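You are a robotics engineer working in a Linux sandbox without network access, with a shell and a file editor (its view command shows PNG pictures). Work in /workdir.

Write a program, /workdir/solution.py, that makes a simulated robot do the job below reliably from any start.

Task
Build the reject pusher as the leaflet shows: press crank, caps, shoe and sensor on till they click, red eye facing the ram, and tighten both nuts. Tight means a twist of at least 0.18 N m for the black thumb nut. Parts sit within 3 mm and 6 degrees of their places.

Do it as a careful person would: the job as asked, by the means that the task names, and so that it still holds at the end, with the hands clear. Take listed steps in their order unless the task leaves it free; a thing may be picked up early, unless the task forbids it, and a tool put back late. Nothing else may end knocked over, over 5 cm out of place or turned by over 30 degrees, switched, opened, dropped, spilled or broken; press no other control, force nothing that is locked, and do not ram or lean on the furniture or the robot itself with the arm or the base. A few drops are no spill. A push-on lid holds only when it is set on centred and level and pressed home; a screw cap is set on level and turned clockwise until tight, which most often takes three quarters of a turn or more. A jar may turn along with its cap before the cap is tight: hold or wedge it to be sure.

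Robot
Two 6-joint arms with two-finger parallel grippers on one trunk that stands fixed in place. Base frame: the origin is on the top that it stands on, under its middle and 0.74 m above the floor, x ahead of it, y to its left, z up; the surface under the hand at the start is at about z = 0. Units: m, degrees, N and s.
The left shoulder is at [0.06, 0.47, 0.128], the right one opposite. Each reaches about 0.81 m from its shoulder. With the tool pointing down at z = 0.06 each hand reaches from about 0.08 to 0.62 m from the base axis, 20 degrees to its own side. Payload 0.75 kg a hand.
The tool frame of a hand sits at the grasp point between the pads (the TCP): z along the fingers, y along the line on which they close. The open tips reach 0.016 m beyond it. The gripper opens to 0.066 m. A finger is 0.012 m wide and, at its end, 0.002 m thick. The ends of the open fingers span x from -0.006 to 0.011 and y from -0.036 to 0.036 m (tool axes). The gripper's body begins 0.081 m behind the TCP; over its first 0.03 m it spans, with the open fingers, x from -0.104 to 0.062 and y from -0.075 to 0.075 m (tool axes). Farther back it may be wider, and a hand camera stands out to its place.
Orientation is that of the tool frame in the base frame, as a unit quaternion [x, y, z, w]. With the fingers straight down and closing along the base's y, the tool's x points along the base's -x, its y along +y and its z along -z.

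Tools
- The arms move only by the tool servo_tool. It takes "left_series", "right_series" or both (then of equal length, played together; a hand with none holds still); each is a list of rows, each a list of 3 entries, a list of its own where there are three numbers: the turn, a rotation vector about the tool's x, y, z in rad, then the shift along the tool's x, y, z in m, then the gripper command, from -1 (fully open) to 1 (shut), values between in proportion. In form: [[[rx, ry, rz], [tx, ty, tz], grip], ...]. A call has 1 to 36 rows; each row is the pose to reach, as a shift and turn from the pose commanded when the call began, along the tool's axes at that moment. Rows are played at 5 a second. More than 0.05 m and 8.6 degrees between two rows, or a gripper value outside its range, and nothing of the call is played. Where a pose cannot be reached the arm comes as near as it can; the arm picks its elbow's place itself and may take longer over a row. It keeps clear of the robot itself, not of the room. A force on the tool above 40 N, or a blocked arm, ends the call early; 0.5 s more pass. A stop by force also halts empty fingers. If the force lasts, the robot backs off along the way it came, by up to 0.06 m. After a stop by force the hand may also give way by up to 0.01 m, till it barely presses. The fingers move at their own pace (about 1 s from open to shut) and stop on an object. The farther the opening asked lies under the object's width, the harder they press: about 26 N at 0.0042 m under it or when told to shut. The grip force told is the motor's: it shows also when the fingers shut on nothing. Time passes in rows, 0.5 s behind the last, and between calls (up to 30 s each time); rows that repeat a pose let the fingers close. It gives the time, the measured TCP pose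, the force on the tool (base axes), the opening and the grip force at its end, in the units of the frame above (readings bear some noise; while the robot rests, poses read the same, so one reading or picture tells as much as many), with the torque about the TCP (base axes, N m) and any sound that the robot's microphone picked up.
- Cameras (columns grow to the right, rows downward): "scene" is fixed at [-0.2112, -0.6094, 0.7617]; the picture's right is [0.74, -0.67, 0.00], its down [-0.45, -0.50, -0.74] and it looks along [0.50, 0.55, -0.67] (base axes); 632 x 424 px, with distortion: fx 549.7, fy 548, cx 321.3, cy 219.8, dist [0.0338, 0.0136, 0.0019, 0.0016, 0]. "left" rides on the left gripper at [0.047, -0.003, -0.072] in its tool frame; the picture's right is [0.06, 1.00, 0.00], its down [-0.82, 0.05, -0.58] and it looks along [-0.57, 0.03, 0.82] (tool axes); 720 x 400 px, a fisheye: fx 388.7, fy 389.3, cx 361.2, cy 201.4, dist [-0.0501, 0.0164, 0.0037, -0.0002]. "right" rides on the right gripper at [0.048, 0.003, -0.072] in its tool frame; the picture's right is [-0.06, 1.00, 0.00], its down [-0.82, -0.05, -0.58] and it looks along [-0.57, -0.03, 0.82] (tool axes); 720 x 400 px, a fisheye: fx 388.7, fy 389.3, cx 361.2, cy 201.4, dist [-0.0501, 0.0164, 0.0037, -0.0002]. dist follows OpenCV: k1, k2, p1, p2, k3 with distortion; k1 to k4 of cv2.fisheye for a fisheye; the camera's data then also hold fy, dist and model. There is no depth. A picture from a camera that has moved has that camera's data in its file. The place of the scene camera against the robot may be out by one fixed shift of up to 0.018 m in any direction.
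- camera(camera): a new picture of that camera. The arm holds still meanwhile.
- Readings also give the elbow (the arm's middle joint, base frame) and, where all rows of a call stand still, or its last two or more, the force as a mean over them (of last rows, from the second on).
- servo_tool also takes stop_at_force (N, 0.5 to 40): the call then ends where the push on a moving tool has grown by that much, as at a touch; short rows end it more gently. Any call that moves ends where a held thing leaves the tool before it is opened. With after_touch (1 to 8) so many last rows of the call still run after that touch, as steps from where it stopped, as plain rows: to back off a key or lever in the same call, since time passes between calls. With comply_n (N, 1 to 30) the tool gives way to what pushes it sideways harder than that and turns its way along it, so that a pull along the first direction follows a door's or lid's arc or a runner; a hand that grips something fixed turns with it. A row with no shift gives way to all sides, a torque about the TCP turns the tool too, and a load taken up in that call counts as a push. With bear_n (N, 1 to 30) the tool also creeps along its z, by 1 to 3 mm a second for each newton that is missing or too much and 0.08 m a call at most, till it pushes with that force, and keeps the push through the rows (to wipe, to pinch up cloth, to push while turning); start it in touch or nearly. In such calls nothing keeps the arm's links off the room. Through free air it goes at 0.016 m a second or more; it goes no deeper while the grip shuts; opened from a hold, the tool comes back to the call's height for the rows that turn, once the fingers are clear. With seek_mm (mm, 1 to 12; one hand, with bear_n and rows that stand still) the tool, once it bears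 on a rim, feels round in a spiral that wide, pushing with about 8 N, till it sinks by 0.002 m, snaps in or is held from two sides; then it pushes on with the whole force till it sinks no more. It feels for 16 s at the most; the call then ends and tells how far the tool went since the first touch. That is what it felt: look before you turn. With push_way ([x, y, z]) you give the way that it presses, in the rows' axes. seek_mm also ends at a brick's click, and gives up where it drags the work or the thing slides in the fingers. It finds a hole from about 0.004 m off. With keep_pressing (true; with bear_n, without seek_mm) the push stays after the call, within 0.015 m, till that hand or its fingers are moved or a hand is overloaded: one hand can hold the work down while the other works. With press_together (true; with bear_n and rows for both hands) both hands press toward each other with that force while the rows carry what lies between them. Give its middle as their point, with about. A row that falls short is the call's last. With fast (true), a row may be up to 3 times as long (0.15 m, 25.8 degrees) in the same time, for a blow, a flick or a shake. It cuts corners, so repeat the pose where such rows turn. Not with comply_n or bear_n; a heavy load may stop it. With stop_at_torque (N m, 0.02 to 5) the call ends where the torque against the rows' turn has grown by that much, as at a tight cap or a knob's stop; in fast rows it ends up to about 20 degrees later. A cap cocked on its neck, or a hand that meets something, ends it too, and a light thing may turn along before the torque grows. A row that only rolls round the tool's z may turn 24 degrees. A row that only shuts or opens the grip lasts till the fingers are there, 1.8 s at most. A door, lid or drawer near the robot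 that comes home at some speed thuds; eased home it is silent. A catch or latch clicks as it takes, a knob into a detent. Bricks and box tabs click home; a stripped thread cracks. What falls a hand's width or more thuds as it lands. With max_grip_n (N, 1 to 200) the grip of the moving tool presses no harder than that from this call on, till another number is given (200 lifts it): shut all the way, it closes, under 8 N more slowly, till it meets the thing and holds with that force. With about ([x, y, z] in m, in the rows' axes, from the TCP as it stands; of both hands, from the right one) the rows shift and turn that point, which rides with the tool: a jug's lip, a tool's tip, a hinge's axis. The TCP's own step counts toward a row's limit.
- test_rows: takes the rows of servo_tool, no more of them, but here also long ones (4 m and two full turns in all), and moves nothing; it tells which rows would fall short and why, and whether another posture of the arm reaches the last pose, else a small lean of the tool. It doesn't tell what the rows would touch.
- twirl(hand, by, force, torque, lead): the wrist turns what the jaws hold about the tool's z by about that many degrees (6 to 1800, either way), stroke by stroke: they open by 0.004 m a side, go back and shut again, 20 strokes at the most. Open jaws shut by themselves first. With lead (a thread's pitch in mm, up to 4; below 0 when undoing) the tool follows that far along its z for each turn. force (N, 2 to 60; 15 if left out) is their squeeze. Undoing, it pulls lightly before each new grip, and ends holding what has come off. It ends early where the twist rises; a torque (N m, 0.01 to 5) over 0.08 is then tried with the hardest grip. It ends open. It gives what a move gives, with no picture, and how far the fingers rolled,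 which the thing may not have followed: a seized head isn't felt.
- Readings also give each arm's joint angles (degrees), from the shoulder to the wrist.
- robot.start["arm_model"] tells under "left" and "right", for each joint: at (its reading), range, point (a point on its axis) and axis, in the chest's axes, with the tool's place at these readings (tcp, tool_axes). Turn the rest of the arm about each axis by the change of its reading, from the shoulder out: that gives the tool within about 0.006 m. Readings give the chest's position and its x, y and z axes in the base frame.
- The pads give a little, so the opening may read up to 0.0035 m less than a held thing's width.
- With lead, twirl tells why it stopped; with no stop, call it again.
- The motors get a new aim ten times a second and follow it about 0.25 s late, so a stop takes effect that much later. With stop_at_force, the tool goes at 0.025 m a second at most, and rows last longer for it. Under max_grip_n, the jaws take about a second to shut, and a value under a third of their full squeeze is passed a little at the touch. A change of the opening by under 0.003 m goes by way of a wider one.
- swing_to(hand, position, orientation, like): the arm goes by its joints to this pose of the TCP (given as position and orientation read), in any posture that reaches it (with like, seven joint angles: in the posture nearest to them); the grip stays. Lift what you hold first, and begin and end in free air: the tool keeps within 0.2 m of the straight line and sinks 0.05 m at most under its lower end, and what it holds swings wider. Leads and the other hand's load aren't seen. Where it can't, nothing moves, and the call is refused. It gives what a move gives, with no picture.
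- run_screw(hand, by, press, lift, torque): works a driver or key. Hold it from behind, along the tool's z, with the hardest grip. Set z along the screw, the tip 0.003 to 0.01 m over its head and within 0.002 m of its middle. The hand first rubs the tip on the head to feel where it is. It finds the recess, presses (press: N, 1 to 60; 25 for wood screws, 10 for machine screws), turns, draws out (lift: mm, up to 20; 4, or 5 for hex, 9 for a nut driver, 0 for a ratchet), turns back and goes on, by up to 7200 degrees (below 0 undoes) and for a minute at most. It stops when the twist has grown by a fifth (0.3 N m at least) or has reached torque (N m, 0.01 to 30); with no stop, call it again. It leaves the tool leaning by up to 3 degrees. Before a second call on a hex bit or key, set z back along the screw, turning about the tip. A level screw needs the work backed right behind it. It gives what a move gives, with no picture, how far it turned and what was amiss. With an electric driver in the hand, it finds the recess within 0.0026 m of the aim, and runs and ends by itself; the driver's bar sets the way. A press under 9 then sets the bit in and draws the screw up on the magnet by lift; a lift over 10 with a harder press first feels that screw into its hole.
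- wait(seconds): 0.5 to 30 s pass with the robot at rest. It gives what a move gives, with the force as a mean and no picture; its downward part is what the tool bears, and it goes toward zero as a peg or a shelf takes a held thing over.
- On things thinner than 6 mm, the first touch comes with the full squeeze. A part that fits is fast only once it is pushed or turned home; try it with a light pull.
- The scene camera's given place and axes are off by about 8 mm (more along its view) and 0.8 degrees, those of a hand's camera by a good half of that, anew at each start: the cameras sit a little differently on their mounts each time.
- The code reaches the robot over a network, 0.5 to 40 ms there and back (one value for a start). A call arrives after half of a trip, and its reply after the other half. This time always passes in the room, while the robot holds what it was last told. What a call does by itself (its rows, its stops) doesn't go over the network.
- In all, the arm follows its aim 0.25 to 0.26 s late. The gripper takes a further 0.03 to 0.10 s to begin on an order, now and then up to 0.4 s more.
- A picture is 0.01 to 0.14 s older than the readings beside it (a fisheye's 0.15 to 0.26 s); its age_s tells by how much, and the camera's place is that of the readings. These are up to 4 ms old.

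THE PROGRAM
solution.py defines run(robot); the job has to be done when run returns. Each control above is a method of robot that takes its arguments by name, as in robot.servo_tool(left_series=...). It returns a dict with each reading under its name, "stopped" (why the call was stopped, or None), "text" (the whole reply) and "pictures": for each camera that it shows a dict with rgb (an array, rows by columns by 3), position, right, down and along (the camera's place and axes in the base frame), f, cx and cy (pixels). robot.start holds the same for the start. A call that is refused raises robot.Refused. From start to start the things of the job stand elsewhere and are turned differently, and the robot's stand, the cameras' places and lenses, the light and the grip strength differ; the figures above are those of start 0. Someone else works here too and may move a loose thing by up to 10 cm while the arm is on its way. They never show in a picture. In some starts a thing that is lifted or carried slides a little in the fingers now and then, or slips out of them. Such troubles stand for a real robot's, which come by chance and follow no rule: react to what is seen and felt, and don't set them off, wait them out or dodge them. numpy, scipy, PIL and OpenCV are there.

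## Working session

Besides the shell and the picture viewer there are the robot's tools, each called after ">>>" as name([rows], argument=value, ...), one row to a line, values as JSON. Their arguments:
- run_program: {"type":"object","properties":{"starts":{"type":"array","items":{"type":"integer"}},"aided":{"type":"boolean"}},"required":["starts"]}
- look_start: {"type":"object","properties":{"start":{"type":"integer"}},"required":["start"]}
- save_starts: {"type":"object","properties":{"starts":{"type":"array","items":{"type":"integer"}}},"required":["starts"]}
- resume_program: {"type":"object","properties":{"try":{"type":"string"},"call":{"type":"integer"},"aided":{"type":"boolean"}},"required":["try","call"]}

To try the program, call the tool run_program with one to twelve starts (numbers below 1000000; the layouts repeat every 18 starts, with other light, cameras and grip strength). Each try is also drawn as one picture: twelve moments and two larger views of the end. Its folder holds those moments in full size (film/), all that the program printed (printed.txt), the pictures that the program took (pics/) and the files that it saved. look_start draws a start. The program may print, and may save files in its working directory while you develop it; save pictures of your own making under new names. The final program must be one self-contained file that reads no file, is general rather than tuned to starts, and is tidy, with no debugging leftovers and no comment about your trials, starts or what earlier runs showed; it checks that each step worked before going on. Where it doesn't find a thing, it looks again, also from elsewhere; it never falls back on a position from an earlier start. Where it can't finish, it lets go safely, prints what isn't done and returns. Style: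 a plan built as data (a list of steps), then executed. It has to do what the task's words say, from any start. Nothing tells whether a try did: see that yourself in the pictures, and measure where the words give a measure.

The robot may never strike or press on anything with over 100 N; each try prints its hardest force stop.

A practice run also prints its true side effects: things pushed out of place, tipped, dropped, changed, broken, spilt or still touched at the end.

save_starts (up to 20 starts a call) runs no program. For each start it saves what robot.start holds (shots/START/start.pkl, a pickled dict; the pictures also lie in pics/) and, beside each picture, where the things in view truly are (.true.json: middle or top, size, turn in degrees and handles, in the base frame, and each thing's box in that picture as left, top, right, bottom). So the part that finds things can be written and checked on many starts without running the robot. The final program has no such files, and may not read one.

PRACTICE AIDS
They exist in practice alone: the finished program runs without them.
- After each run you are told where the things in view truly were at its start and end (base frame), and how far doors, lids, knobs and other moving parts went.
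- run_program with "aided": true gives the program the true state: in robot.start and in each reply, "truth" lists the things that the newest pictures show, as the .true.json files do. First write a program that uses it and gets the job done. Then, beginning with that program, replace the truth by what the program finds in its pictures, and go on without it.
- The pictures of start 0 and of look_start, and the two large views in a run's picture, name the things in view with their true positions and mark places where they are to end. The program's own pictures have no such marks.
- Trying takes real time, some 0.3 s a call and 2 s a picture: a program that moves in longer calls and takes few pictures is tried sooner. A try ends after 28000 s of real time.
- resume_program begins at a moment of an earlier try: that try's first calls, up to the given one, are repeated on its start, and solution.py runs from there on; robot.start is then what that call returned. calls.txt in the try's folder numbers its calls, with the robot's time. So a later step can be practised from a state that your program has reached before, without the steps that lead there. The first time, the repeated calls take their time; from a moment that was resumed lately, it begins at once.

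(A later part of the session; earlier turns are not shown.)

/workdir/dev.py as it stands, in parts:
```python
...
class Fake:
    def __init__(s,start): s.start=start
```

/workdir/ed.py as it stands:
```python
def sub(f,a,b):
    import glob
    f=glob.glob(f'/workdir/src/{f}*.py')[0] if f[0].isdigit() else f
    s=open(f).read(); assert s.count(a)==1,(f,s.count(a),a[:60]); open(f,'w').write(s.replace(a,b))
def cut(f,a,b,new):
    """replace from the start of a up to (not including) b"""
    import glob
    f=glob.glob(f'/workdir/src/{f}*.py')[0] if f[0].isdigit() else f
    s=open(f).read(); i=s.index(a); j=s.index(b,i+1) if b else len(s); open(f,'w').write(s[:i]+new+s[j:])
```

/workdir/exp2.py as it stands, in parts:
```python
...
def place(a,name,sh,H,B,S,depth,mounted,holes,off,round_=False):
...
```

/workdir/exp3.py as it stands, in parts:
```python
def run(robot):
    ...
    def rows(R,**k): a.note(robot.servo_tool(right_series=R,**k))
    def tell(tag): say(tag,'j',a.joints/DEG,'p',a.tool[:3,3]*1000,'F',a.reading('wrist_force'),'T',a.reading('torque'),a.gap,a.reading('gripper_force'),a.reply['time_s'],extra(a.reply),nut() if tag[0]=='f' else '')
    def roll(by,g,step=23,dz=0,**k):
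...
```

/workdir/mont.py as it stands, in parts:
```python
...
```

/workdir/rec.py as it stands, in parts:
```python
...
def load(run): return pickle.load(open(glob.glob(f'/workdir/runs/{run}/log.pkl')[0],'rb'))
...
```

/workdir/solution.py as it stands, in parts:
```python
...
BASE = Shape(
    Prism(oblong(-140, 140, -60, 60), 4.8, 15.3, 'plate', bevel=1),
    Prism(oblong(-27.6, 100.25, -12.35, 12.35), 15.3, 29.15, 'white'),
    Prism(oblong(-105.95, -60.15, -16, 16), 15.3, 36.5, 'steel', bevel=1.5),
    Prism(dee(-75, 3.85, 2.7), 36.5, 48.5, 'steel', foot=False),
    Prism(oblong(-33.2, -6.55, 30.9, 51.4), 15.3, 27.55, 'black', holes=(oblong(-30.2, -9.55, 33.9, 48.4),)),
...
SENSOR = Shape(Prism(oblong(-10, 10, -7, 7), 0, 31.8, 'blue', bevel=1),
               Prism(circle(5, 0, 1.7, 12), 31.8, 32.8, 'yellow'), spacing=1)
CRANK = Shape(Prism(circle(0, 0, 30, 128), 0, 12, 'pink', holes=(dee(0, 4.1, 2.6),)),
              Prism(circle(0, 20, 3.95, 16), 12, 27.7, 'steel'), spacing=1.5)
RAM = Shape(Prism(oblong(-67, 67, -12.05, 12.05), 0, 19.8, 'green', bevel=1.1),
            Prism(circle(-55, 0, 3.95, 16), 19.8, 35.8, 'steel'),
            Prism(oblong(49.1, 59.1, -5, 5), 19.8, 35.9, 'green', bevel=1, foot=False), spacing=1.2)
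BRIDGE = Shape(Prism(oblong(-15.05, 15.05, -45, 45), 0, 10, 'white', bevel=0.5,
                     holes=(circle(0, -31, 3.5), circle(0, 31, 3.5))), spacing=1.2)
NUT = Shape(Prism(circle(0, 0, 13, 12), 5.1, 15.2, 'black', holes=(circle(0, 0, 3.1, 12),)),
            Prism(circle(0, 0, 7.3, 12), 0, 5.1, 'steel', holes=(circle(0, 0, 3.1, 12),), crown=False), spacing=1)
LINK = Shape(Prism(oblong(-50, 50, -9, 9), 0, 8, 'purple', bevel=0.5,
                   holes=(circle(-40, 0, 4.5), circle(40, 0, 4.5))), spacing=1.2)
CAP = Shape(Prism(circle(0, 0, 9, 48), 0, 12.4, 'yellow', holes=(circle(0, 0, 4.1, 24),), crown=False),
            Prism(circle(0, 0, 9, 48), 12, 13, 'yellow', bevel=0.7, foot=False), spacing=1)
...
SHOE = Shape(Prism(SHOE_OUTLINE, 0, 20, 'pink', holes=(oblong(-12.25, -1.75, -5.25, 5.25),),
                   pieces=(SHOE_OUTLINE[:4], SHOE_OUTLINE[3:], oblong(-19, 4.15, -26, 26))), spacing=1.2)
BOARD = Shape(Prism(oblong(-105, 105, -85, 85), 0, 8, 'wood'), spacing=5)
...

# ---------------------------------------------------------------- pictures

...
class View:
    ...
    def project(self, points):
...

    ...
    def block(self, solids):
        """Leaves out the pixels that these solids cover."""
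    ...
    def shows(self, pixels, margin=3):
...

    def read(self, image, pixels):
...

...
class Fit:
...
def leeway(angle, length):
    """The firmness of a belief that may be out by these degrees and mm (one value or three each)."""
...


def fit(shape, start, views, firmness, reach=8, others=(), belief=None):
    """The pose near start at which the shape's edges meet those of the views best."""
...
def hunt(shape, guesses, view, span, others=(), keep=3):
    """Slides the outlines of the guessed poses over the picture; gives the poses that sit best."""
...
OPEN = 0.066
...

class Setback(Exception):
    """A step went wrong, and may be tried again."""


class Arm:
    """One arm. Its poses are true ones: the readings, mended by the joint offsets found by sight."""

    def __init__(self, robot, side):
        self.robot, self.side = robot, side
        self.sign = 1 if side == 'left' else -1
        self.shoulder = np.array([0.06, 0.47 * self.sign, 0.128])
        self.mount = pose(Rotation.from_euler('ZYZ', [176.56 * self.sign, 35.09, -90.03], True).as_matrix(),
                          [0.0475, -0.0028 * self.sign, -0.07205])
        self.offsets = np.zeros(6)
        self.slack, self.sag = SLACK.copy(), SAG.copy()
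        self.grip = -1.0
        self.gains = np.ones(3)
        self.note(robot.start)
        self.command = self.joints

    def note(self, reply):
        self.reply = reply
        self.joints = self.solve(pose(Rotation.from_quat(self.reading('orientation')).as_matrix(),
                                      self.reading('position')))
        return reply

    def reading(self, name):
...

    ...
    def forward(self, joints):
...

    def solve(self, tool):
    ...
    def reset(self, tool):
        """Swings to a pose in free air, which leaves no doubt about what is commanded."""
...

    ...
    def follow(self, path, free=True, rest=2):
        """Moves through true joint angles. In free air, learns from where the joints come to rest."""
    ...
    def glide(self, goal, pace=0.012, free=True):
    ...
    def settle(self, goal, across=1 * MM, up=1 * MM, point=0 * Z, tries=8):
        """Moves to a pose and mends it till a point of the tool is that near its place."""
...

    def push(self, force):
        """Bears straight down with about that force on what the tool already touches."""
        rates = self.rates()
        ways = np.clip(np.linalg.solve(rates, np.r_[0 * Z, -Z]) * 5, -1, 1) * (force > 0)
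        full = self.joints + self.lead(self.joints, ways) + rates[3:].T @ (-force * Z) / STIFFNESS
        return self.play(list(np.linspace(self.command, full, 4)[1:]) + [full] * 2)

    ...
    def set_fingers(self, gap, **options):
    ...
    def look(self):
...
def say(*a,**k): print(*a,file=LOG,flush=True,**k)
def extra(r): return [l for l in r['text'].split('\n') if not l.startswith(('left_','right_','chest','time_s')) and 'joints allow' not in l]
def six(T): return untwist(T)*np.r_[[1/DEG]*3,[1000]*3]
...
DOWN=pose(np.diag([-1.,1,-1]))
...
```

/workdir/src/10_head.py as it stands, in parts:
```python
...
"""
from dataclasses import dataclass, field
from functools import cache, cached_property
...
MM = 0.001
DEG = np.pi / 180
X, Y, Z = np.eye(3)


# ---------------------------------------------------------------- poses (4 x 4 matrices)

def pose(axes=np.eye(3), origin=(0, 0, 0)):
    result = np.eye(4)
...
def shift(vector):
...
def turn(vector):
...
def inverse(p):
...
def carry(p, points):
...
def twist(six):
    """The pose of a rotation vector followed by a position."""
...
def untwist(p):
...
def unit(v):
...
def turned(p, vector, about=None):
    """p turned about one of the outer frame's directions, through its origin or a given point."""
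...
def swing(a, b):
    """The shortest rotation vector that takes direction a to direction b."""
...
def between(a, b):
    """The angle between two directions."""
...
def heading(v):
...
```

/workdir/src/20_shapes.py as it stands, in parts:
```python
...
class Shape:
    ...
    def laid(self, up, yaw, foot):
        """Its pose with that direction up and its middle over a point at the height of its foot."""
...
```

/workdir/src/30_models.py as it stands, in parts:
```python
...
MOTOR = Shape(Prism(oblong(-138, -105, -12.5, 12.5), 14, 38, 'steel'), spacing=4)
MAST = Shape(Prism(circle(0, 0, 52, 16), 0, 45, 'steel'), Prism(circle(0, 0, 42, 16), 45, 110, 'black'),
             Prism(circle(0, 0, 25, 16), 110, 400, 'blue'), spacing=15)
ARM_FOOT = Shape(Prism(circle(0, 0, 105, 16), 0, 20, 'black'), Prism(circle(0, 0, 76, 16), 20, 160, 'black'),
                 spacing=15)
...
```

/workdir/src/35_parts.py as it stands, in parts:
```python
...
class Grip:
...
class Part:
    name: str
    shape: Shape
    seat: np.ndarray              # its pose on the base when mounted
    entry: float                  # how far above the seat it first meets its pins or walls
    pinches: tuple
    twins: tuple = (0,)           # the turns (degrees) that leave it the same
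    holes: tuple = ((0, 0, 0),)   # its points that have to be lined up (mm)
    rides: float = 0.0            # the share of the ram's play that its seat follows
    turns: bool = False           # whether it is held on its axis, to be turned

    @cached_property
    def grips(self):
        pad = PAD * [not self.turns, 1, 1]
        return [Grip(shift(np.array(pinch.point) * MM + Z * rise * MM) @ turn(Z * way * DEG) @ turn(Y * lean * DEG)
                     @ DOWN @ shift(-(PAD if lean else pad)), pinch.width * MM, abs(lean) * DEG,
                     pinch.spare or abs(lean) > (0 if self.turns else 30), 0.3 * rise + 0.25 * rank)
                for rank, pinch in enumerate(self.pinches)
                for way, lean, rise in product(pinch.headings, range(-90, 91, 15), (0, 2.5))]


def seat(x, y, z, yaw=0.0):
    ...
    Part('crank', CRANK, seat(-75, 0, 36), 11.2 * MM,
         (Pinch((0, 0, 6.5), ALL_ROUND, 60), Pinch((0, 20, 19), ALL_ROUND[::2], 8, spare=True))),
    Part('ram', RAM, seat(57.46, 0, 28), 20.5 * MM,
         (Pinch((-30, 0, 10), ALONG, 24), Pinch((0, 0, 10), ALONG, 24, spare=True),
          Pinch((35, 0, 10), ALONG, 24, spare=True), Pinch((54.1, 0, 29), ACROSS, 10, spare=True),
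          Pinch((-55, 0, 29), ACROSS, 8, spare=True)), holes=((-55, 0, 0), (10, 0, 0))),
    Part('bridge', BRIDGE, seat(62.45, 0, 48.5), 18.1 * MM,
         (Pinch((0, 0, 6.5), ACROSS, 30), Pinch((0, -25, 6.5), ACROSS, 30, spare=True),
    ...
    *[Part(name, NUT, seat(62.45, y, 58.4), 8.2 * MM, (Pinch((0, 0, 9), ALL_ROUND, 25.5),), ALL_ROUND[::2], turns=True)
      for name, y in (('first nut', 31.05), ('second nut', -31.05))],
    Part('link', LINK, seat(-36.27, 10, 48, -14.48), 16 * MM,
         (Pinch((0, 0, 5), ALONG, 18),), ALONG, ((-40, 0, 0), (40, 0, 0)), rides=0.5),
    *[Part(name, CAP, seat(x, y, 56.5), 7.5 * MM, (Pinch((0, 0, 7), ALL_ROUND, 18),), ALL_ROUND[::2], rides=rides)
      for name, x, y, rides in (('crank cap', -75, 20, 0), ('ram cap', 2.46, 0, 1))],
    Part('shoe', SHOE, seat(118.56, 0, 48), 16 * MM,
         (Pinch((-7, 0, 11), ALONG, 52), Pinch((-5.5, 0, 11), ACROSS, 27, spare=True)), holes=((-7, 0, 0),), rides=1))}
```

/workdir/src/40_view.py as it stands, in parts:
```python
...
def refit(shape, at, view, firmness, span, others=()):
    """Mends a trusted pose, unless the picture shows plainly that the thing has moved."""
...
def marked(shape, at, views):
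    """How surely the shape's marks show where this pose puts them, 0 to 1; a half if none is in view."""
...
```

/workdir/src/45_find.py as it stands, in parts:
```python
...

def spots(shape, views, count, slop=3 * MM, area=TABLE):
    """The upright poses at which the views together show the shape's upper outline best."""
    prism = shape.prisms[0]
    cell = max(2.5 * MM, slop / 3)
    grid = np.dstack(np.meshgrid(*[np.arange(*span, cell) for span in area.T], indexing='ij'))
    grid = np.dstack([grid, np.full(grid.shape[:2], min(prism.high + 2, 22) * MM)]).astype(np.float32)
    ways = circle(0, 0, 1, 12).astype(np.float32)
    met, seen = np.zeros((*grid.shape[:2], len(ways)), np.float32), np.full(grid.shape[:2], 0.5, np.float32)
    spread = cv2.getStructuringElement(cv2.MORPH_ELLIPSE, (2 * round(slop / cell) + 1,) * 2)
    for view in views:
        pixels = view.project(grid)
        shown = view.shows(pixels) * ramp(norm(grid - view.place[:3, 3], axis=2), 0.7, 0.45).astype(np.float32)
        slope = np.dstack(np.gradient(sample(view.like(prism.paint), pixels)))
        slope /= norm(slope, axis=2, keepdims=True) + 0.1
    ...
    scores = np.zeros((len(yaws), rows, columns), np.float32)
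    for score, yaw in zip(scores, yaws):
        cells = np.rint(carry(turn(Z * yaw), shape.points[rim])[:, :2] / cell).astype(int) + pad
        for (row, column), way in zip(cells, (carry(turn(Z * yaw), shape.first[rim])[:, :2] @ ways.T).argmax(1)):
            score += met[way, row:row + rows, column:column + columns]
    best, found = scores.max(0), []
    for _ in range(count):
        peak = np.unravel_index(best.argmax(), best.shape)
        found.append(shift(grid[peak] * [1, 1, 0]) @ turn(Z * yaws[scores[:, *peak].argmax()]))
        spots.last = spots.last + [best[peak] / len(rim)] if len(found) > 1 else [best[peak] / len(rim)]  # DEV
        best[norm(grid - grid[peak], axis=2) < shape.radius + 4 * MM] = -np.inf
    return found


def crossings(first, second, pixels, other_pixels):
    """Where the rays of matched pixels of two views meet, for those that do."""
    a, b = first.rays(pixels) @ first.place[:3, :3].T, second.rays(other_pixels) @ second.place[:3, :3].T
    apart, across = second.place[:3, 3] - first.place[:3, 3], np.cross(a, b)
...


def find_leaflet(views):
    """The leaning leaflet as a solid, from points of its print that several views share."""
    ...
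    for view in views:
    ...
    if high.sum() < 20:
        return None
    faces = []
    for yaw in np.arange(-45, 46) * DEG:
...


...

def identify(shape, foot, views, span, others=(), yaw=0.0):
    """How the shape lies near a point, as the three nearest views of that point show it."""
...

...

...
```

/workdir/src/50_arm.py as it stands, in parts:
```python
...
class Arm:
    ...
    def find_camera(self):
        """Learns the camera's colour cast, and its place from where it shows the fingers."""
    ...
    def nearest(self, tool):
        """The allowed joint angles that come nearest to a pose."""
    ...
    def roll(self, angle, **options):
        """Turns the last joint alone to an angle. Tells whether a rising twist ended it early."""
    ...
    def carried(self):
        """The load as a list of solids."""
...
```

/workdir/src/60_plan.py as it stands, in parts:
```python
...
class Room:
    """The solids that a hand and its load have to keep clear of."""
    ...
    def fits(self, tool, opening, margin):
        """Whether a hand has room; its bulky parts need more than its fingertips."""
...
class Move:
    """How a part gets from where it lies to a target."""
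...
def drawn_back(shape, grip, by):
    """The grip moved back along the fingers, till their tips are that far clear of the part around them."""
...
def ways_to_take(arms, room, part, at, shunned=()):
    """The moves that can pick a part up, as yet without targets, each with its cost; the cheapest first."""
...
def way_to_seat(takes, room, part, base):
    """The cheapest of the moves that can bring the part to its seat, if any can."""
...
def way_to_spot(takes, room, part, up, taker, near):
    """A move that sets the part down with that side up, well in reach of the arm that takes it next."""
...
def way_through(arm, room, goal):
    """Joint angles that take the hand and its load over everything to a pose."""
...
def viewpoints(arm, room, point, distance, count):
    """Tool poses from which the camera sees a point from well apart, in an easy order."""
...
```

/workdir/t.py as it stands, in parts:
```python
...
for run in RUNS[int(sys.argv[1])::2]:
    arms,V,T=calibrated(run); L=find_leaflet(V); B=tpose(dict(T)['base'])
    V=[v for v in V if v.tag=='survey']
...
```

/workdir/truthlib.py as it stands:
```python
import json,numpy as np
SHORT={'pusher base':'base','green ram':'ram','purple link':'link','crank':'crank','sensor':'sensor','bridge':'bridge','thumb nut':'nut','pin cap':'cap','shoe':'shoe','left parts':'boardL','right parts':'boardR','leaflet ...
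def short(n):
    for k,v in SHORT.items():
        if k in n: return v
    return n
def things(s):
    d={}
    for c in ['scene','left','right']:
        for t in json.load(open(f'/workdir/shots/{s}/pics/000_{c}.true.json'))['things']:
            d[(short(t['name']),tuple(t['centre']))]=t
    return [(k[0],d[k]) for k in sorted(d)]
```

```bash
cd /workdir; python - <<'E'
from ed import *
sub('35',"    rides: float = 0.0            # the share of the ram's play that its seat follows\n","    carriers: tuple = ()          # the part that each hole goes on, unless that is the base\n")
sub('35',"(40, 0, 0)), rides=0.5),","(40, 0, 0)), ('crank', 'ram')),")
sub('35','''ALL_ROUND[::2], rides=rides)
      for name, x, y, rides in (('crank cap', -75, 20, 0), ('ram cap', 2.46, 0, 1))],''','''ALL_ROUND[::2],
           carriers=(carrier,))
      for carrier, x, y in (('crank', -75, 20), ('ram', 2.46, 0))],''')
sub('35',"*[Part(name, CAP,","*[Part(f'{carrier} cap', CAP,")
sub('35',"spare=True)), holes=((-7, 0, 0),), rides=1))}","spare=True)),\n         holes=((-7, 0, 0),), carriers=('ram',)))}")
sub('45',"slop=3 * MM, area=TABLE):","slop=3 * MM, area=TABLE, floor=4 * MM):")
sub('45',"min(prism.high + 2, 22) * MM)])","floor + min(prism.high - 2, 18) * MM)])")
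sub('45',"shift(grid[peak] * [1, 1, 0])","shift([*grid[peak][:2], floor])")
cut('45',"        spots.last","        best[norm","")
sub('45','''def crossings(''','''def on_table(at):
    return shift(at[:3, 3] * [1, 1, 0]) @ turn(Z * heading(at[:3, 0]))


def share_shown(shape, at, view):
    return view.shows(view.project(carry(at, shape.points[::10]))).mean()


def sight_base(at, view):
    """The base in a view whose own place may be out by some centimetres."""
    guesses = [shift(Z * height) @ turned(at, Z * angle * DEG) for angle in range(-10, 11, 5) for height in (-0.012, 0, 0.012)]
    return hunt(BASE, guesses, view, 60, leeway(5, 20))


def find_base(views):
    best = Fit(None, 0.35)
    for spot, angle in product(spots(BASE, views, 3, 15 * MM), (0, np.pi)):
        at = turned(spot, Z * angle)
        for view in sorted(views, key=lambda view: norm(view.place[:3, 3] - at[:3, 3]) - share_shown(BASE, at, view))[:3]:
            found = sight_base(at, view)
            if found.share > 0.5 and found.score > best.score:
                best = found
    if best.at is None:
        raise Setback('the base was not found')
    return on_table(best.at)


def crossings(''')
sub('45',"        return None\n    faces","        raise Setback('the leaflet was not found')\n    faces")
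cut('50','class Setback','class Arm','')
sub('10',"X, Y, Z = np.eye(3)\n",'X, Y, Z = np.eye(3)\n\n\nclass Setback(Exception):\n    """A step went wrong, and may be tried again."""\n')
sub('50',"        self.reply = reply\n","        self.reply = reply\n        self.clicked |= any(word in reply['text'].partition('heard:')[2] for word in ('snap', 'click'))\n")
sub('50',"        self.note(robot.start)\n","        self.clicked = False\n        self.note(robot.start)\n")
sub('50','''    def push(self, force):''','''    def lower(self, goal):
        """Goes down toward a pose in steps so short that it only leans on what it meets."""
        while (height := self.tool[2, 3]) > goal[2, 3] + 0.6 * MM:
            self.glide(shift(Z * max(height - goal[2, 3] - 3 * MM, 0)) @ goal, 2 * MM, free=False)
            if height - self.tool[2, 3] < 0.8 * MM:
                break

    def push(self, force):''')
E
cat > src/70_bench.py <<'E'
# ---------------------------------------------------------------- knowing the bench

# Where the left hand looks round from (x, y), and its headings there; the right one mirrors it.
LOOKOUTS = {(0.34, 0.39): (-60, 15), (0.28, 0.20): (100, 60, 15, -30, -85, -140, -175, -210), (0.18, 0.15): (-195, -50)}


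@dataclass(eq=False)
class Loose:
    """Where a loose part was last seen."""
    shape: Shape
    at: np.ndarray


class Bench:
    """The arms, and what they have seen of the things on the table."""

    def __init__(self, robot):
        self.arms = [Arm(robot, 'left'), Arm(robot, 'right')]
        self.stand = [(MAST, pose())] + [(ARM_FOOT, shift(arm.shoulder * [1, 1, 0])) for arm in self.arms]
        self.leaflet, self.boards, self.base = [], [], None
        self.loose, self.mistaken = [], []
        self.mounted = {}  # each mounted part's pose in the base's frame, by name

    def assembly(self, but=None):
        if self.base is None:
            return []
        return [(BASE, self.base), (MOTOR, self.base)] + [
            (PARTS[name].shape, self.base @ at) for name, at in self.mounted.items() if name != but]

    def things(self, but=None):
        return self.assembly() + [(item.shape, item.at) for item in self.loose if item is not but]

    def room(self, but=None):
        return Room(self.stand + self.leaflet + self.boards + self.things(but))

    def nearest_arm(self, point):
        return min(self.arms, key=lambda arm: norm(point - arm.shoulder))

    def park(self, arm):
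        if norm(arm.tool[:3, 3] - arm.home[:3, 3]) > 0.06:
            arm.follow(way_through(arm, self.room(), arm.home))

    def go(self, arm, goal):
        """Takes a hand to a pose, with the other one out of its way."""
        self.park(self.arms[arm is self.arms[0]])
        arm.follow(way_through(arm, self.room(), goal))

    def shoot(self, arm, tool):
        self.go(arm, tool)
        return arm, arm.joints, arm.look()

    def look_round(self):
        """Pictures of the whole table, each with its arm and that arm's joint readings."""
        return [self.shoot(arm, shift([x, y * arm.sign, 0.25]) @ turn(Z * yaw * arm.sign * DEG) @ DOWN)
                for arm in self.arms for (x, y), yaws in LOOKOUTS.items() for yaw in yaws]

    def look_at(self, arm, point, distance, count):
        return [self.shoot(arm, tool) for tool in viewpoints(arm, self.room(), point, distance, count)]

    def calibrate(self, shots):
        """Finds the joint offsets and the base's pose with which all pictures of the base agree."""
        sights = []
        for arm, joints, view in shots:
            if share_shown(BASE, self.base, view) > 0.45 and (found := sight_base(self.base, view)).score > 0.42:
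                spread = np.linalg.inv(found.firmness / 9 + leeway(9, 50)) + np.linalg.inv(leeway(0.15, 0.5))
                weights = np.linalg.cholesky(np.linalg.inv(spread)).T
                sights.append((arm, joints, arm.mount @ inverse(view.place) @ found.at, weights))
        if any(sum(sight[0] is arm for sight in sights) < 2 for arm in self.arms):
            raise Setback('the base was seen too seldom')

        def unpack(values):
            return dict(zip(self.arms, values[3:].reshape(2, 6))), self.base @ twist([0, 0, *values[:3], 0])

        def misses(values):
            offsets, base = unpack(values)
            return np.concatenate([values[3:] / (3 * DEG)] + [
                weights @ untwist(inverse(base) @ arm.forward(joints + offsets[arm]) @ seen)
                for arm, joints, seen, weights in sights])

        start = np.r_[0, 0, 0, self.arms[0].offsets, self.arms[1].offsets]
        offsets, self.base = unpack(least_squares(misses, start, loss='soft_l1', x_scale=0.03, ftol=1e-5).x)
        for arm, joints, view in shots:
            arm.offsets = offsets[arm]
            view.place = arm.forward(joints + arm.offsets) @ arm.mount

    def search(self, shape, views, count):
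        """The likeliest places of so many things of a shape: on the table, or else on the base."""
        over_base = self.base[:2, 3] + [[-0.16], [0.16]]
        found = []
        for area, floor in ((TABLE, 0.004), (over_base, 0.02), (over_base, 0.05)):
            for spot in spots(shape, views, count + 3, area=area, floor=floor):
                result = identify(shape, spot[:3, 3], views, 12, self.assembly(), heading(spot[:3, 0]))
                middle = carry(result.at, shape.middle)
                result.score *= 0.6 ** sum(item.shape is shape and norm(carry(item.at, shape.middle) - middle) < 0.02
                                           for item in self.mistaken)
                found.append((result.score, middle, result.at))
            chosen = []
            for score, middle, at in sorted(found, key=lambda item: -item[0]):
                if score > 0.25 and len(chosen) < count and all(norm(middle - other) > 0.016 for _, other, _ in chosen):
                    chosen.append((score, middle, at))
            if len(chosen) == count and chosen[-1][0] > 0.5:
                break
        return [at for _, _, at in chosen]

    def take_stock(self, views):
        """Finds the boards and the parts that still lie loose."""
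        for view in views:
            view.block(self.stand + self.leaflet + self.assembly()[2:])
        self.boards = [(BOARD, on_table(at)) for at in self.search(BOARD, views, 2)]
        wanted = Counter(part.shape for part in PARTS.values() if part.name not in self.mounted)
        wanted -= Counter(arm.load[0] for arm in self.arms if arm.load)
        self.loose = [Loose(shape, at) for shape, count in wanted.items() for at in self.search(shape, views, count)]

    def survey(self, calibrate=False):
        shots = self.look_round()
        self.base = find_base([view for *_, view in shots])
        if calibrate:
            self.calibrate(shots)
        self.leaflet = [find_leaflet([view for *_, view in shots])]
        for arm in self.arms[::-1]:
            shots += self.look_at(arm, carry(self.base, 0.035 * Z), 0.2, 4)
        if calibrate:
            self.calibrate(shots)
        self.take_stock([view for *_, view in shots])

    def inspect(self, item):
        """Looks at a loose part from near by, to learn just how it and its neighbours lie."""
        shape = item.shape
        middle = carry(item.at, shape.middle)
        foot = np.r_[middle[:2], max(carry(item.at, shape.points)[:, 2].min(), 0)]
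        arm = self.nearest_arm(middle)
        views = [view for *_, view in self.look_at(arm, middle, 0.135 + 0.6 * shape.radius, 3)]
        near = [(other, at) for other, at in self.things(item) if norm(at[:3, 3] - middle) < other.radius + 0.12]
        found = identify(shape, foot, views, 30, near, heading(item.at[:3, 0]))
        if found.score < 0.4:
            self.mistaken.append(item)
            raise Setback('a part is not where it was seen')
        item.at = found.at
        for other in self.loose:
            if other is not item and norm(other.at[:3, 3] - middle) < other.shape.radius + 0.08:
                found = fit(other.shape, other.at, views, leeway(1, 3), 16, [(shape, item.at)])
                if found.score > 0.5 and found.share > 0.3:
                    other.at = found.at

    def sight_load(self, arm):
        """Takes a picture, and mends the pose of what the hand holds."""
        view = arm.look()
        if arm.load:
            found = refit(*arm.carried[0], view, leeway(0.2, 0.5), 30)
            if found.score < 0.2:
                raise Setback('the part in the hand cannot be made out')
            arm.load = arm.load[0], inverse(arm.tool) @ found.at
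        return view

    def sight(self, arm, carriers=()):
        """Takes a picture, and mends the poses of the load, the base, and the named parts on it."""
        view = self.sight_load(arm)
        found = refit(BASE, self.base, view, leeway(0.3, 3), 30, arm.carried + self.assembly()[1:])
        if found.score < 0.3:
            raise Setback('the base is not where it was seen')
        self.base = found.at
        for name in carriers:
            at = self.base @ self.mounted[name]
            found = fit(PARTS[name].shape, at, [view], leeway([0.002, 0.002, 0.1], [1, 1, 0.002], at), 8,
                        arm.carried + self.assembly(but=name))
            if found.score > 0.3:
                self.mounted[name] = inverse(self.base) @ found.at
        return view

    def drift(self, part):
        """How far the part's seat lies from its drawn place, in the base's frame."""
        return sum((carry(self.mounted[name] @ inverse(PARTS[name].seat), hole) - hole
                    for name, hole in zip(part.carriers, carry(part.seat, np.array(part.holes) * MM))),
                   0 * Z) / max(len(part.carriers), 1)


E
cat > src/80_work.py <<'E'
# ---------------------------------------------------------------- handling parts

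PECKS = [0 * Z] + [carry(turn(Z * angle * DEG), radius * MM * X)
                   for radius, angles in ((1.2, (0, 180, 90, 270)), (2.2, (45, 225, 135, 315))) for angle in angles]
TIGHT = 0.45  # N m; well over what is asked, as friction shows in the reading
PITCH = 1 * MM


def pick_up(bench, item, move):
    arm, grip, shape, at = move.arm, move.grip, item.shape, item.at
    bench.go(arm, at @ drawn_back(shape, grip, 0.025))
    for span in (36, 14):
        found = refit(shape, at, arm.look(), leeway([0.05, 0.05, 1], [3, 3, 0.15], at), span, bench.things(item))
        if found.score < 0.25 or norm(found.at[:3, 3] - item.at[:3, 3]) > 0.015:
            raise Setback('a part is not where it was seen')
        at = found.at
        if abs(arm.gap - move.opening) > 1.5 * MM:
            arm.set_fingers(move.opening)
        arm.settle(at @ drawn_back(shape, grip, 6 * MM), 0.8 * MM)
    arm.settle(at @ grip.at, 0.8 * MM, 0.8 * MM, tries=4)
    if norm((inverse(at @ grip.at) @ arm.tool)[:3, 3]) > 3 * MM:
        raise Setback('the fingers did not get round the part')
    held = inverse(arm.tool) @ at
    arm.set_fingers(0, max_grip_n=200)
    if not -4 * MM < arm.gap - grip.width < 2.5 * MM:
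        raise Setback('the fingers missed the part')
    pinched = held @ grip.at @ shift(PAD)
    arm.load = shape, shift(-Y * pinched[1, 3]) @ turned(held, swing(pinched[:3, 1], Y), pinched[:3, 3])
    bench.loose.remove(item)
    arm.glide(shift(0.024 * Z) @ arm.tool)
    bench.sight_load(arm)


def let_go(arm, opening):
    """Opens the fingers and draws them back from what they held."""
    shape, held = arm.load
    points = carry(held, shape.points)
    arm.push(0)
    arm.set_fingers(opening)
    arm.load = None
    arm.glide(arm.tool @ shift(Z * (points[:, 2].min(where=np.abs(points[:, 0]) < 0.022, initial=0) - 0.034)))


def set_down(bench, arm, target):
    bench.go(arm, shift(0.022 * Z) @ target @ inverse(arm.load[1]))
    bench.sight_load(arm)
    shape, held = arm.load
    arm.settle(shift(4 * MM * Z) @ target @ inverse(held), 2 * MM)
    arm.lower(shift(-3 * MM * Z) @ target @ inverse(held))
    bench.loose.append(Loose(shape, target))
    let_go(arm, arm.gap + 0.02)
    arm.set_fingers(OPEN)


def fetch(bench, part, shunned):
    """Gets the part into a hand that can mount it, by way of a better spot where need be."""
    goal = (bench.base @ part.seat)[:3, 3]
    items = [item for item in bench.loose if item.shape is part.shape]
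    if not items:
        raise Setback('it was not found')
    item = min(items, key=lambda item: norm(item.at[:3, 3] - goal))
    for _ in range(4):
        bench.inspect(item)
        room = bench.room(but=item)
        takes = ways_to_take(bench.arms, room, part, item.at, shunned)
        move = way_to_seat(takes, room, part, bench.base)
        for up in [up for up in part.shape.rests if up[2] > 0.99 or abs(up[2]) < 0.01]:
            move = move or way_to_spot(takes, room, part, up, bench.nearest_arm(goal), item.at[:3, 3])
        if move is None:
            raise Setback('no hand can get at it')
        pick_up(bench, item, move)
        if move.seat is not None:
            shunned.append(move.grip)
            return move
        set_down(bench, move.arm, move.target)
        item = bench.loose[-1]
    raise Setback('it could not be set upright within reach')


def put_on(bench, part, move):
    """Lines the held part up over its seat by sight and lowers it, feeling for the way in."""
    arm = move.arm
    holes = np.array(part.holes) * MM

    def over(height, aside=0 * Z):
        return bench.base @ shift(bench.drift(part) + aside + height * Z) @ move.seat @ inverse(arm.load[1])

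    def line_up(height, aside=0 * Z, within=0.6 * MM):
        arm.settle(over(height, aside), within, 1 * MM, carry(arm.load[1], holes), tries=12)

    bench.go(arm, over(max(CRUISE - part.seat[2, 3], part.entry + 0.02)))
    bench.sight(arm, part.carriers)
    arm.clicked = False
    for aside in PECKS:
        for _ in range(4):
            line_up(part.entry + 5 * MM)
            before = over(0)
            bench.sight(arm, part.carriers)
            if norm(carry(inverse(before) @ over(0), PAD) - PAD) < 0.5 * MM:
                break
        line_up(part.entry + 1.8 * MM, aside, 0.35 * MM)
        arm.lower(over(-2 * MM, aside))
        if arm.clicked or (arm.tool - over(part.entry))[2, 3] < (-1.4 if part.turns else -4) * MM:
            return
        arm.glide(shift(4 * MM * Z) @ arm.tool)
    raise Setback('it would not go on')


def leave(bench, part, arm):
    """Lets go of a part on its seat, and makes sure by sight that it sits there."""
    let_go(arm, arm.gap + 8 * MM)
    bench.mounted[part.name] = part.seat
    arm.glide(shift(0.03 * Z) @ arm.tool)
    arm.set_fingers(OPEN)
    if not (is_seated(bench, part, arm) or arm.clicked):
        del bench.mounted[part.name]
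        raise Setback('it does not sit in its place')


def is_seated(bench, part, arm):
    """Whether the part shows in its place, from here or else from elsewhere."""
    for tool in [None] + viewpoints(arm, bench.room(), (bench.base @ part.seat)[:3, 3], 0.17, 2):
        if tool is not None:
            bench.go(arm, tool)
        view = bench.sight(arm)
        at = bench.base @ part.seat
        found = fit(part.shape, at, [view], leeway(0.3, 0.3), 8, bench.assembly(but=part.name))
        miss = untwist(inverse(at) @ found.at)
        if found.score > 0.35 and norm(miss[3:]) < 3 * MM and norm(miss[:3]) < 6 * DEG:
            return True
    return False


def screw_down(bench, part, arm):
    """Spins a nut down stroke by stroke with a light grip, then tightens it with a hard one."""
    room, loose = Room(bench.stand + bench.leaflet), arm.gap + 0.011
    joints = arm.joints + arm.offsets
    barred = [angle for angle in np.arange(-165, 166, 5) * DEG
              if not room.fits(arm.forward(np.r_[joints[:5], angle]), loose, 6 * MM)]
    first = max([angle for angle in barred if angle < joints[5]], default=-165 * DEG) + 5 * DEG
    last = min([angle for angle in barred if angle >= joints[5]], default=165 * DEG) - 5 * DEG
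    axis = bench.base @ part.seat
    grip = axis @ shift(9 * MM * Z) @ DOWN @ shift(-PAD * Z)
    height = (arm.tool @ arm.load[1])[2, 3] - axis[2, 3]
    arm.push(3)
    arm.set_fingers(0, max_grip_n=10)
    while height > -8 * MM:
        begun = arm.joints[5]
        snug = arm.roll(last, stop_at_torque=0.1)
        height -= max(arm.joints[5] - begun, 1) / (2 * np.pi) * PITCH
        arm.set_fingers(loose)
        arm.roll(first)
        arm.settle(shift(Z * max(height, 0)) @ arm.forward(np.r_[arm.solve(grip)[:5], first]), tries=3)
        arm.set_fingers(0, max_grip_n=200 if snug else 10)
        if arm.gap < 0.02:
            raise Setback('it fell off its stud')
        for _ in range(12 * snug):
            arm.roll(arm.command[5] + arm.offsets[5] + 4 * DEG)
            if arm.reading('torque')[2] > TIGHT:
                return
    raise Setback('it did not get tight')


def recover(bench):
    """Frees the hands after a setback, looks round anew, and puts down what is still held."""
    for arm in bench.arms:
        if arm.tool[2, 3] < 0.2:
            if arm.load is None or arm.gap < 4 * MM or arm.grip < 1:
                arm.load = None
                arm.set_fingers(max(arm.gap, 0.02) + 6 * MM, max_grip_n=200)
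            arm.glide(arm.tool @ shift(-0.03 * Z) if arm.load is None else shift(0.03 * Z) @ arm.tool, free=False)
        bench.park(arm)
        arm.reset(arm.home)
        if arm.load is None or arm.gap < 4 * MM:
            arm.load = None
            arm.set_fingers(OPEN)
    bench.survey()
    for arm in bench.arms:
        if arm.load:
            shape, held = arm.load
            part = next(part for part in PARTS.values() if part.shape is shape)
            takes = [(0, Move(arm, Grip(inverse(held), arm.gap, 0, True, 0), OPEN))]
            for up in shape.rests:
                if move := way_to_spot(takes, bench.room(), part, up, arm, arm.tool[:3, 3]):
                    set_down(bench, arm, move.target)
                    break


E
cat > src/90_plan.py <<'E'
# ---------------------------------------------------------------- the steps

def get_ready(bench, _part, _shunned):
    for arm in bench.arms:
        arm.find_camera()
        arm.reset(arm.home)
    bench.survey(calibrate=True)


def press_on(bench, part, shunned):
    move = fetch(bench, part, shunned)
    put_on(bench, part, move)
    for force in (12, 18, 24):
        if not move.arm.clicked:
            move.arm.push(force)
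    if not move.arm.clicked:
        raise Setback('it did not click')
    leave(bench, part, move.arm)


def lay_on(bench, part, shunned):
    move = fetch(bench, part, shunned)
    put_on(bench, part, move)
    leave(bench, part, move.arm)


def lay_in(bench, part, shunned):
    """Lays a part in a slot, and slides it along that to its place."""
    move = fetch(bench, part, shunned)
    arm = move.arm
    put_on(bench, part, move)
    arm.push(0)
    for _ in range(4):
        view = bench.sight(arm)
        at = bench.base @ part.seat
        found = fit(part.shape, at, [view], leeway([0.002, 0.002, 0.3], [3, 1, 0.002], at), 12, bench.assembly())
        miss = (inverse(at) @ found.at)[0, 3]
        if abs(miss) < 0.4 * MM:
            break
        arm.glide(shift(-miss * at[:3, 0]) @ arm.tool, free=False)
    leave(bench, part, arm)


def screw_on(bench, part, shunned):
    move = fetch(bench, part, shunned)
    put_on(bench, part, move)
    screw_down(bench, part, move.arm)
    leave(bench, part, move.arm)


PLAN = [
    (get_ready, 'survey'),
    (press_on, 'sensor'),
    (press_on, 'crank'),
    (lay_in, 'ram'),
    (lay_on, 'bridge'),
    (screw_on, 'first nut'),
    (screw_on, 'second nut'),
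    (lay_on, 'link'),
    (press_on, 'crank cap'),
    (press_on, 'ram cap'),
    (press_on, 'shoe'),
]
TRIES = 5


def attempt(robot, bench, action, name):
    """Does a step, again after each setback. Tells whether it got done."""
    shunned = []
    for count in range(TRIES):
        try:
            if count and action is not get_ready:
                recover(bench)
            action(bench, PARTS.get(name), shunned)
            return True
        except (Setback, robot.Refused) as setback:
            print(f'{name}: {setback}')
    return False


def run(robot):
    bench = Bench(robot)
    for index, (action, name) in enumerate(PLAN):
        if not attempt(robot, bench, action, name):
            print('Not done:', ', '.join(name for _, name in PLAN[index:]))
            break
    for arm in bench.arms:
        bench.park(arm)
E
sed -i 's/^from dataclasses/from collections import Counter\nfrom dataclasses/' src/10_head.py
cat > devlib.py <<'E'


# ---- dev helpers
import pickle, time, sys, traceback
LOG=open('log.txt','w'); REC=[]; DEV={'calls':0,'t':0,'truth':{}}
np.set_printoptions(precision=1,suppress=True,linewidth=220)
def say(*a,**k): LOG.write(f"[{DEV['calls']}|{DEV['t']:.0f}s|p{len(REC)-1}] "+' '.join(map(str,a))+'\n'); LOG.flush()
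def print(*a): say('PRINT',*a)
def extra(r): return [l[:150] for l in r['text'].split('\n') if l and not l.startswith(('left_','right_','chest','time_s','hardest press','stops so far')) and 'joints allow' not in l]
def six(T): return untwist(T)*np.r_[[1/DEG]*3,[1000]*3]
def save(): pickle.dump(REC,open('log.pkl','wb'))
def sname(sh): return next((k for k,v in globals().items() if v is sh),'?')
def hook(owner,name,after=None,before=None):
    f=getattr(owner,name) if owner else globals()[name]
    def g(*a,**k):
        if before: before(*a,**k)
        r=f(*a,**k)
        if after: after(r,*a,**k)
        return r
    g.__name__=name
    setattr(owner,name,g) if owner else globals().__setitem__(name,g)
class Spy:
    def __init__(s,r): s.r=r; s.start=r.start; s.Refused=r.Refused
    def __getattr__(s,n):
        def f(**k):
            DEV['calls']+=1; r=getattr(s.r,n)(**k); DEV['t']=r.get('time_s') or DEV['t']
            if n=='camera': DEV['pic']=(DEV['calls'],k['camera'],{a:b for a,b in r['pictures'][k['camera']].items() if a!='rgb'},r.get('truth'))
            elif extra(r): say('  ~',*set(extra(r)))
            return r
        return f
def _look(v,a):
    c,side,pic,truth=DEV['pic']; v.idx=len(REC)
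    tag=[f.name for f in traceback.extract_stack() if f.name in('look_round','survey','inspect','pick_up','set_down','put_on','is_seated','lay_in','screw_down','check_all')]
    REC.append(dict(call=c,side=side,pic=pic,truth=truth,gains=a.gains,place=v.place,tool=a.tool,gap=a.gap,joints=a.joints,tag=tag[-1] if tag else '',fits=[]))
hook(Arm,'look',_look)
def solids(o): return [(sname(s),at) for s,at in o]
def _fit(f,shape,start,views,firm,reach=8,others=(),belief=None):
    who=sys._getframe(2).f_code.co_name
    if who in('sight','is_seated','lay_in'):
        REC[views[-1].idx]['fits'].append((sname(shape),f.at,f.score,start,solids(others))); say('   ',who,sname(shape),f'{f.score:.2f} n{f.count}',six(inverse(start)@f.at))
hook(None,'fit',_fit)
def _refit(f,shape,at,view,firm,span,others=()):
    REC[view.idx]['fits'].append((sname(shape),f.at,f.score,at,solids(others))); say('    refit',sname(shape),f'{f.score:.2f} n{f.count}',six(inverse(at)@f.at))
hook(None,'refit',_refit)
def _ident(f,shape,foot,views,span,others=(),yaw=0):
    if sys._getframe(2).f_code.co_name=='search': return
    for v in views: REC[v.idx]['fits'].append((sname(shape),f.at,f.score,None,solids(others)))
    if views: REC[views[-1].idx]['ident']=(sname(shape),foot,[v.idx for v in views],solids(others),yaw)
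    say('  identify',sname(shape),f'{f.score:.2f} marks {marked(shape,f.at,views):.2f} tilt {between(f.at[:3,2],Z)/DEG:.0f} yaw {heading(f.at[:3,0])/DEG:.0f}',carry(f.at,shape.middle)*1000,f'foot {carry(f.at,shape.points)[:,2].min()*1000:.1f}',len(views))
hook(None,'identify',_ident)
def _cal(r,b,shots):
    for a,j,v in shots: REC[v.idx]['place']=v.place; REC[v.idx]['tool']=v.place@inverse(a.mount)
    say('cal',*[a.offsets/DEG for a in b.arms],six(b.base)[2:5])
hook(Bench,'calibrate',_cal)
hook(Bench,'take_stock',lambda r,b,v: say('stock',*[f'{sname(i.shape)}{(carry(i.at,i.shape.middle)*1000).round().astype(int)}' for i in b.loose],len(b.boards),'boards; base',six(b.base)[2:5]))
hook(None,'pick_up',lambda r,b,i,m: say('  held',six(m.arm.load[1]@m.grip.at),'gap',m.arm.gap,m.arm.reading('gripper_force')),
     lambda b,i,m: say(' pick',m.arm.side,f'w{m.grip.width*1000:.0f} open{m.opening*1000:.0f} lean{m.grip.lean/DEG:.0f} cost{m.grip.cost:.1f}','q',m.arm.solve(i.at@m.grip.at)/DEG,'->','seat' if m.seat is not None else m.target[:3,3]*1000,m.arm.solve(m.target@m.grip.at)/DEG))
hook(Arm,'lower',lambda r,a,g: say('  lowered; left',(a.tool[:3,3]-g[:3,3])*1000,'F',a.reading('wrist_force')),lambda a,g: say('  lower from',(a.tool[:3,3]-g[:3,3])*1000))
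hook(Arm,'push',lambda r,a,F: F and say('  push',F,f'z {a.tool[2,3]*1000:.1f}',a.reading('wrist_force')))
hook(Arm,'roll',lambda r,a,ang,**k: a.grip>.9 and say('    roll',f'{a.joints[5]/DEG:.0f}',r,a.tool[:3,3]*1000,a.reading('wrist_force'),a.reading('torque')[2],a.gap))
def _state(robot,bench,action,name):
    say('STEP',name,f'cpu {time.process_time():.0f}'); save()
    st=dict(arms=[{k:v for k,v in a.__dict__.items() if k not in('robot','reply','load')} for a in bench.arms],base=bench.base,mounted=bench.mounted,boards=[at for s,at in bench.boards],
            leaflet=[(s.most[1]*2000,at) for s,at in bench.leaflet],loose=[(sname(i.shape),i.at) for i in bench.loose],name=name,replies=[{k:v for k,v in a.reply.items() if k not in('pictures','truth')} for a in bench.arms])
    pickle.dump(st,open(f"state_{DEV['calls']}.pkl",'wb'))
hook(None,'attempt',None,_state)
RESUME=None
def _init(r,b,robot):
    if RESUME:
        st=pickle.loads(bytes.fromhex(RESUME))
        for a,d,rep in zip(b.arms,st['arms'],st['replies']): a.__dict__.update(d); a.reply=rep
        b.base,b.mounted,b.boards=st['base'],st['mounted'],[(BOARD,at) for at in st['boards']]
        b.leaflet=[(leaflet(w),at) for w,at in st['leaflet']]; b.loose=[Loose(globals()[n],at) for n,at in st['loose']]
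        del PLAN[:[s[1] for s in PLAN].index(st['name'])]
hook(Bench,'__init__',_init)
_run=run
def run(robot):
    try: _run(Spy(robot))
    except Exception: say('CRASH',traceback.format_exc()[-900:])
    say('END',f'cpu {time.process_time():.0f}'); save()
E
cat > mk.sh <<'E'
#!/bin/bash
# mk.sh [state.pkl] : dev build
cd /workdir; cat src/*.py devlib.py > solution.py
[ -n "$1" ] && python -c "print('RESUME=%r'%open('$1','rb').read().hex())" >> solution.py
[ -n "$EXTRA" ] && echo "$EXTRA" >> solution.py
python -m py_compile solution.py && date
E
chmod +x mk.sh
cat > sim.py <<'E'
# offline check of the planner on the true layouts
from dev import *
from truthlib import things
SH=dict(sensor=SENSOR,crank=CRANK,ram=RAM,bridge=BRIDGE,nut=NUT,link=LINK,cap=CAP,shoe=SHOE)
def tpose(t): return shift([*t['centre'][:2],max(0,t['foot_top_z'][0])])@turn(Z*t['yaw']*DEG)
def teleport(self,path,free=True,rest=2): self.joints=np.array(path[-1]); self.rows=getattr(self,'rows',0)+len(path); return ''
Arm.follow=teleport
def bench_of(s):
    b=Bench(Fake(pickle.load(open(f'shots/{s}/start.pkl','rb')))); T=things(s); T=T if len(T)==14 else things(s+18)
    for n,t in T:
        at=tpose(t)
        if n=='base': b.base=at
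        elif n=='leaflet': b.leaflet=[(leaflet(436),at@turn(Z*90*DEG)@shift([-.0965,0,0]))]
        elif n.startswith('board'): b.boards.append((BOARD,at))
        else:
            up=Z if t['tilt']<40 else carry(turn(X*t['tilt']*DEG*(-1 if n=='ram' else 1)),Z)
            b.loose.append(Loose(SH[n],SH[n].laid(up,t['yaw']*DEG,at[:3,3]+Z*(.008 if 0<t['tilt']<40 else 0))))
    for a in b.arms: a.joints=a.solve(a.home); a.reply=dict(a.reply)
    return b
def setgap(a,g): a.reply[a.side+'_gripper_width']=min(OPEN,g)
if __name__=='__main__':
  for s in eval(sys.argv[1]):
    b=bench_of(s); line=f'{s}:'; t0=time.time()
    for part in PARTS.values():
        goal=(b.base@part.seat)[:3,3]; item=min((i for i in b.loose if i.shape is part.shape),key=lambda i:norm(i.at[:3,3]-goal)); line+=' | '+part.name.split()[-1]
        try:
          for k in range(4):
            mid=carry(item.at,part.shape.middle); a=b.nearest_arm(mid); V=viewpoints(a,b.room(),mid,.135+.6*part.shape.radius,3)
            for v in V: b.go(a,v)
            R=[unit(mid-(v@a.mount)[:3,3]) for v in V]; spread=max([between(p,q) for p in R for q in R],default=0)/DEG
            if spread<40: line+=f' (v{len(V)} {spread:.0f})'
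            room=b.room(item); takes=ways_to_take(b.arms,room,part,item.at); m=way_to_seat(takes,room,part,b.base) or way_to_spot(takes,room,part,Z,b.nearest_arm(goal),item.at[:3,3])
            if not m: line+=f' NONE({len(takes)})'; break
            a=m.arm; line+=f' {a.side[0].upper()}'+(f'{m.grip.lean/DEG:.0f}' if m.grip.lean else '')+('' if m.seat is not None else f'w{m.grip.width*1000:.0f}>{m.target[:2,3]}')
            b.go(a,item.at@drawn_back(part.shape,m.grip,.025)); b.loose.remove(item); a.load=(part.shape,inverse(m.grip.at)); setgap(a,m.grip.width); a.joints=a.nearest(shift(.024*Z)@item.at@m.grip.at)
            b.go(a,shift(Z*(.022 if m.seat is None else max(CRUISE-part.seat[2,3],part.entry+.02)))@m.target@m.grip.at)
            a.load=None; a.joints=a.nearest(shift(Z*.03*(m.seat is not None))@m.target@drawn_back(part.shape,m.grip,.018)); setgap(a,OPEN)
            if m.seat is not None: break
            item=Loose(part.shape,m.target); b.loose.append(item)
        except Setback as e: line+=' ERR '+str(e); a.load=None; a.joints=a.solve(a.home)
        if item in b.loose: b.loose.remove(item)
        b.mounted[part.name]=part.seat
    print(line,f'{time.time()-t0:.0f}s',sum(a.rows for a in b.arms)/5,flush=True)
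E
export OMP_NUM_THREADS=1 OPENBLAS_NUM_THREADS=1; python sim.py "range(0,18,2)" & python sim.py "range(1,18,2)"; wait
```

```text
0: | sensor L | crank L | ram R | bridge R | nut R | nut R | link L | cap R15 | cap R15 | shoe R 7s 233.2
2: | sensor L | crank L | ram L | bridge R | nut R | nut R15w26>[ 0.38 -0.42] R | link L | cap L | cap R | shoe R 9s 254.4
1: | sensor L | crank L | ram L | bridge L | nut R | nut NONE(41) | link L | cap R | cap R | shoe R30 23s 220.8
4: | sensor L | crank L | ram L | bridge R | nut R | nut ERR the right arm has no free way | link L | cap R | cap R | shoe ERR the right arm has no free way 7s 203.6
6: | sensor L45w20>[0.42 0.3 ] ERR the left arm has no free way | crank L | ram L | bridge R | nut R | nut R | link L | cap R30 | cap R15 | shoe R 6s 208.0
3: | sensor L | crank L15 | ram L | bridge R | nut R30w26>[ 0.34 -0.14] R | nut R | link L | cap R15 | cap R15 | shoe R 12s 240.4
8: | sensor L | crank L | ram L | bridge R | nut R | nut R | link L | cap R | cap R | shoe R 10s 219.6
10: | sensor L | crank L | ram L | bridge R | nut R | nut R | link L | cap R15 | cap R15 | shoe R 6s 226.4
5: | sensor L | crank L15 | ram L | bridge R | nut R ERR the right arm has no free way | nut R | link L | cap NONE(15) | cap R | shoe R 12s 188.6
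12: | sensor L | crank L15 | ram L | bridge R15 | nut Rw26>[0.1 0.1] L | nut R15w26>[0.1 0.1] L | link L | cap R | cap R | shoe R15 11s 286.2
7: | sensor L | crank L15 | ram L | bridge R | nut R | nut R | link L | cap R | cap R | shoe R 15s 226.6
14: | sensor L | crank L | ram Lw24>[ 0.14 -0.06] L | bridge R | nut R | nut R | link L | cap R | cap R | shoe R 8s 262.6
9: | sensor L30 | crank L | ram L15 | bridge R15 | nut Rw26>[0.08 0.08] L | nut R15w26>[0.08 0.08] L | link L | cap NONE(11) | cap R | shoe R15 11s 294.2
16: | sensor L15 | crank L15w60>[ 0.28 -0.06] R | ram L | bridge R | nut L | nut R15w26>[0.28 0.06] L | link L | cap R | cap R | shoe R15 11s 282.4
11: | sensor L15 | crank L | ram L | bridge R | nut R | nut R | link L | cap R15 | cap R | shoe R 6s 231.6
13: | sensor R | crank L | ram L15 | bridge R | nut R | nut R15w26>[ 0.38 -0.42] R | link L | cap R15 ERR the right arm has no free way | cap R | shoe R 7s 270.2
15: | sensor L | crank L | ram R45w8>[ 0.08 -0.14] ERR the right arm has no free way | bridge R | nut R | nut R | link L | cap R | cap R | shoe R15 9s 244.2
17: | sensor L | crank L15 | ram L15 | bridge R | nut R15w26>[ 0.1  -0.16] R | nut R15w26>[ 0.38 -0.42] R | link L | cap L15 | cap R | shoe R 9s 266.6
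```

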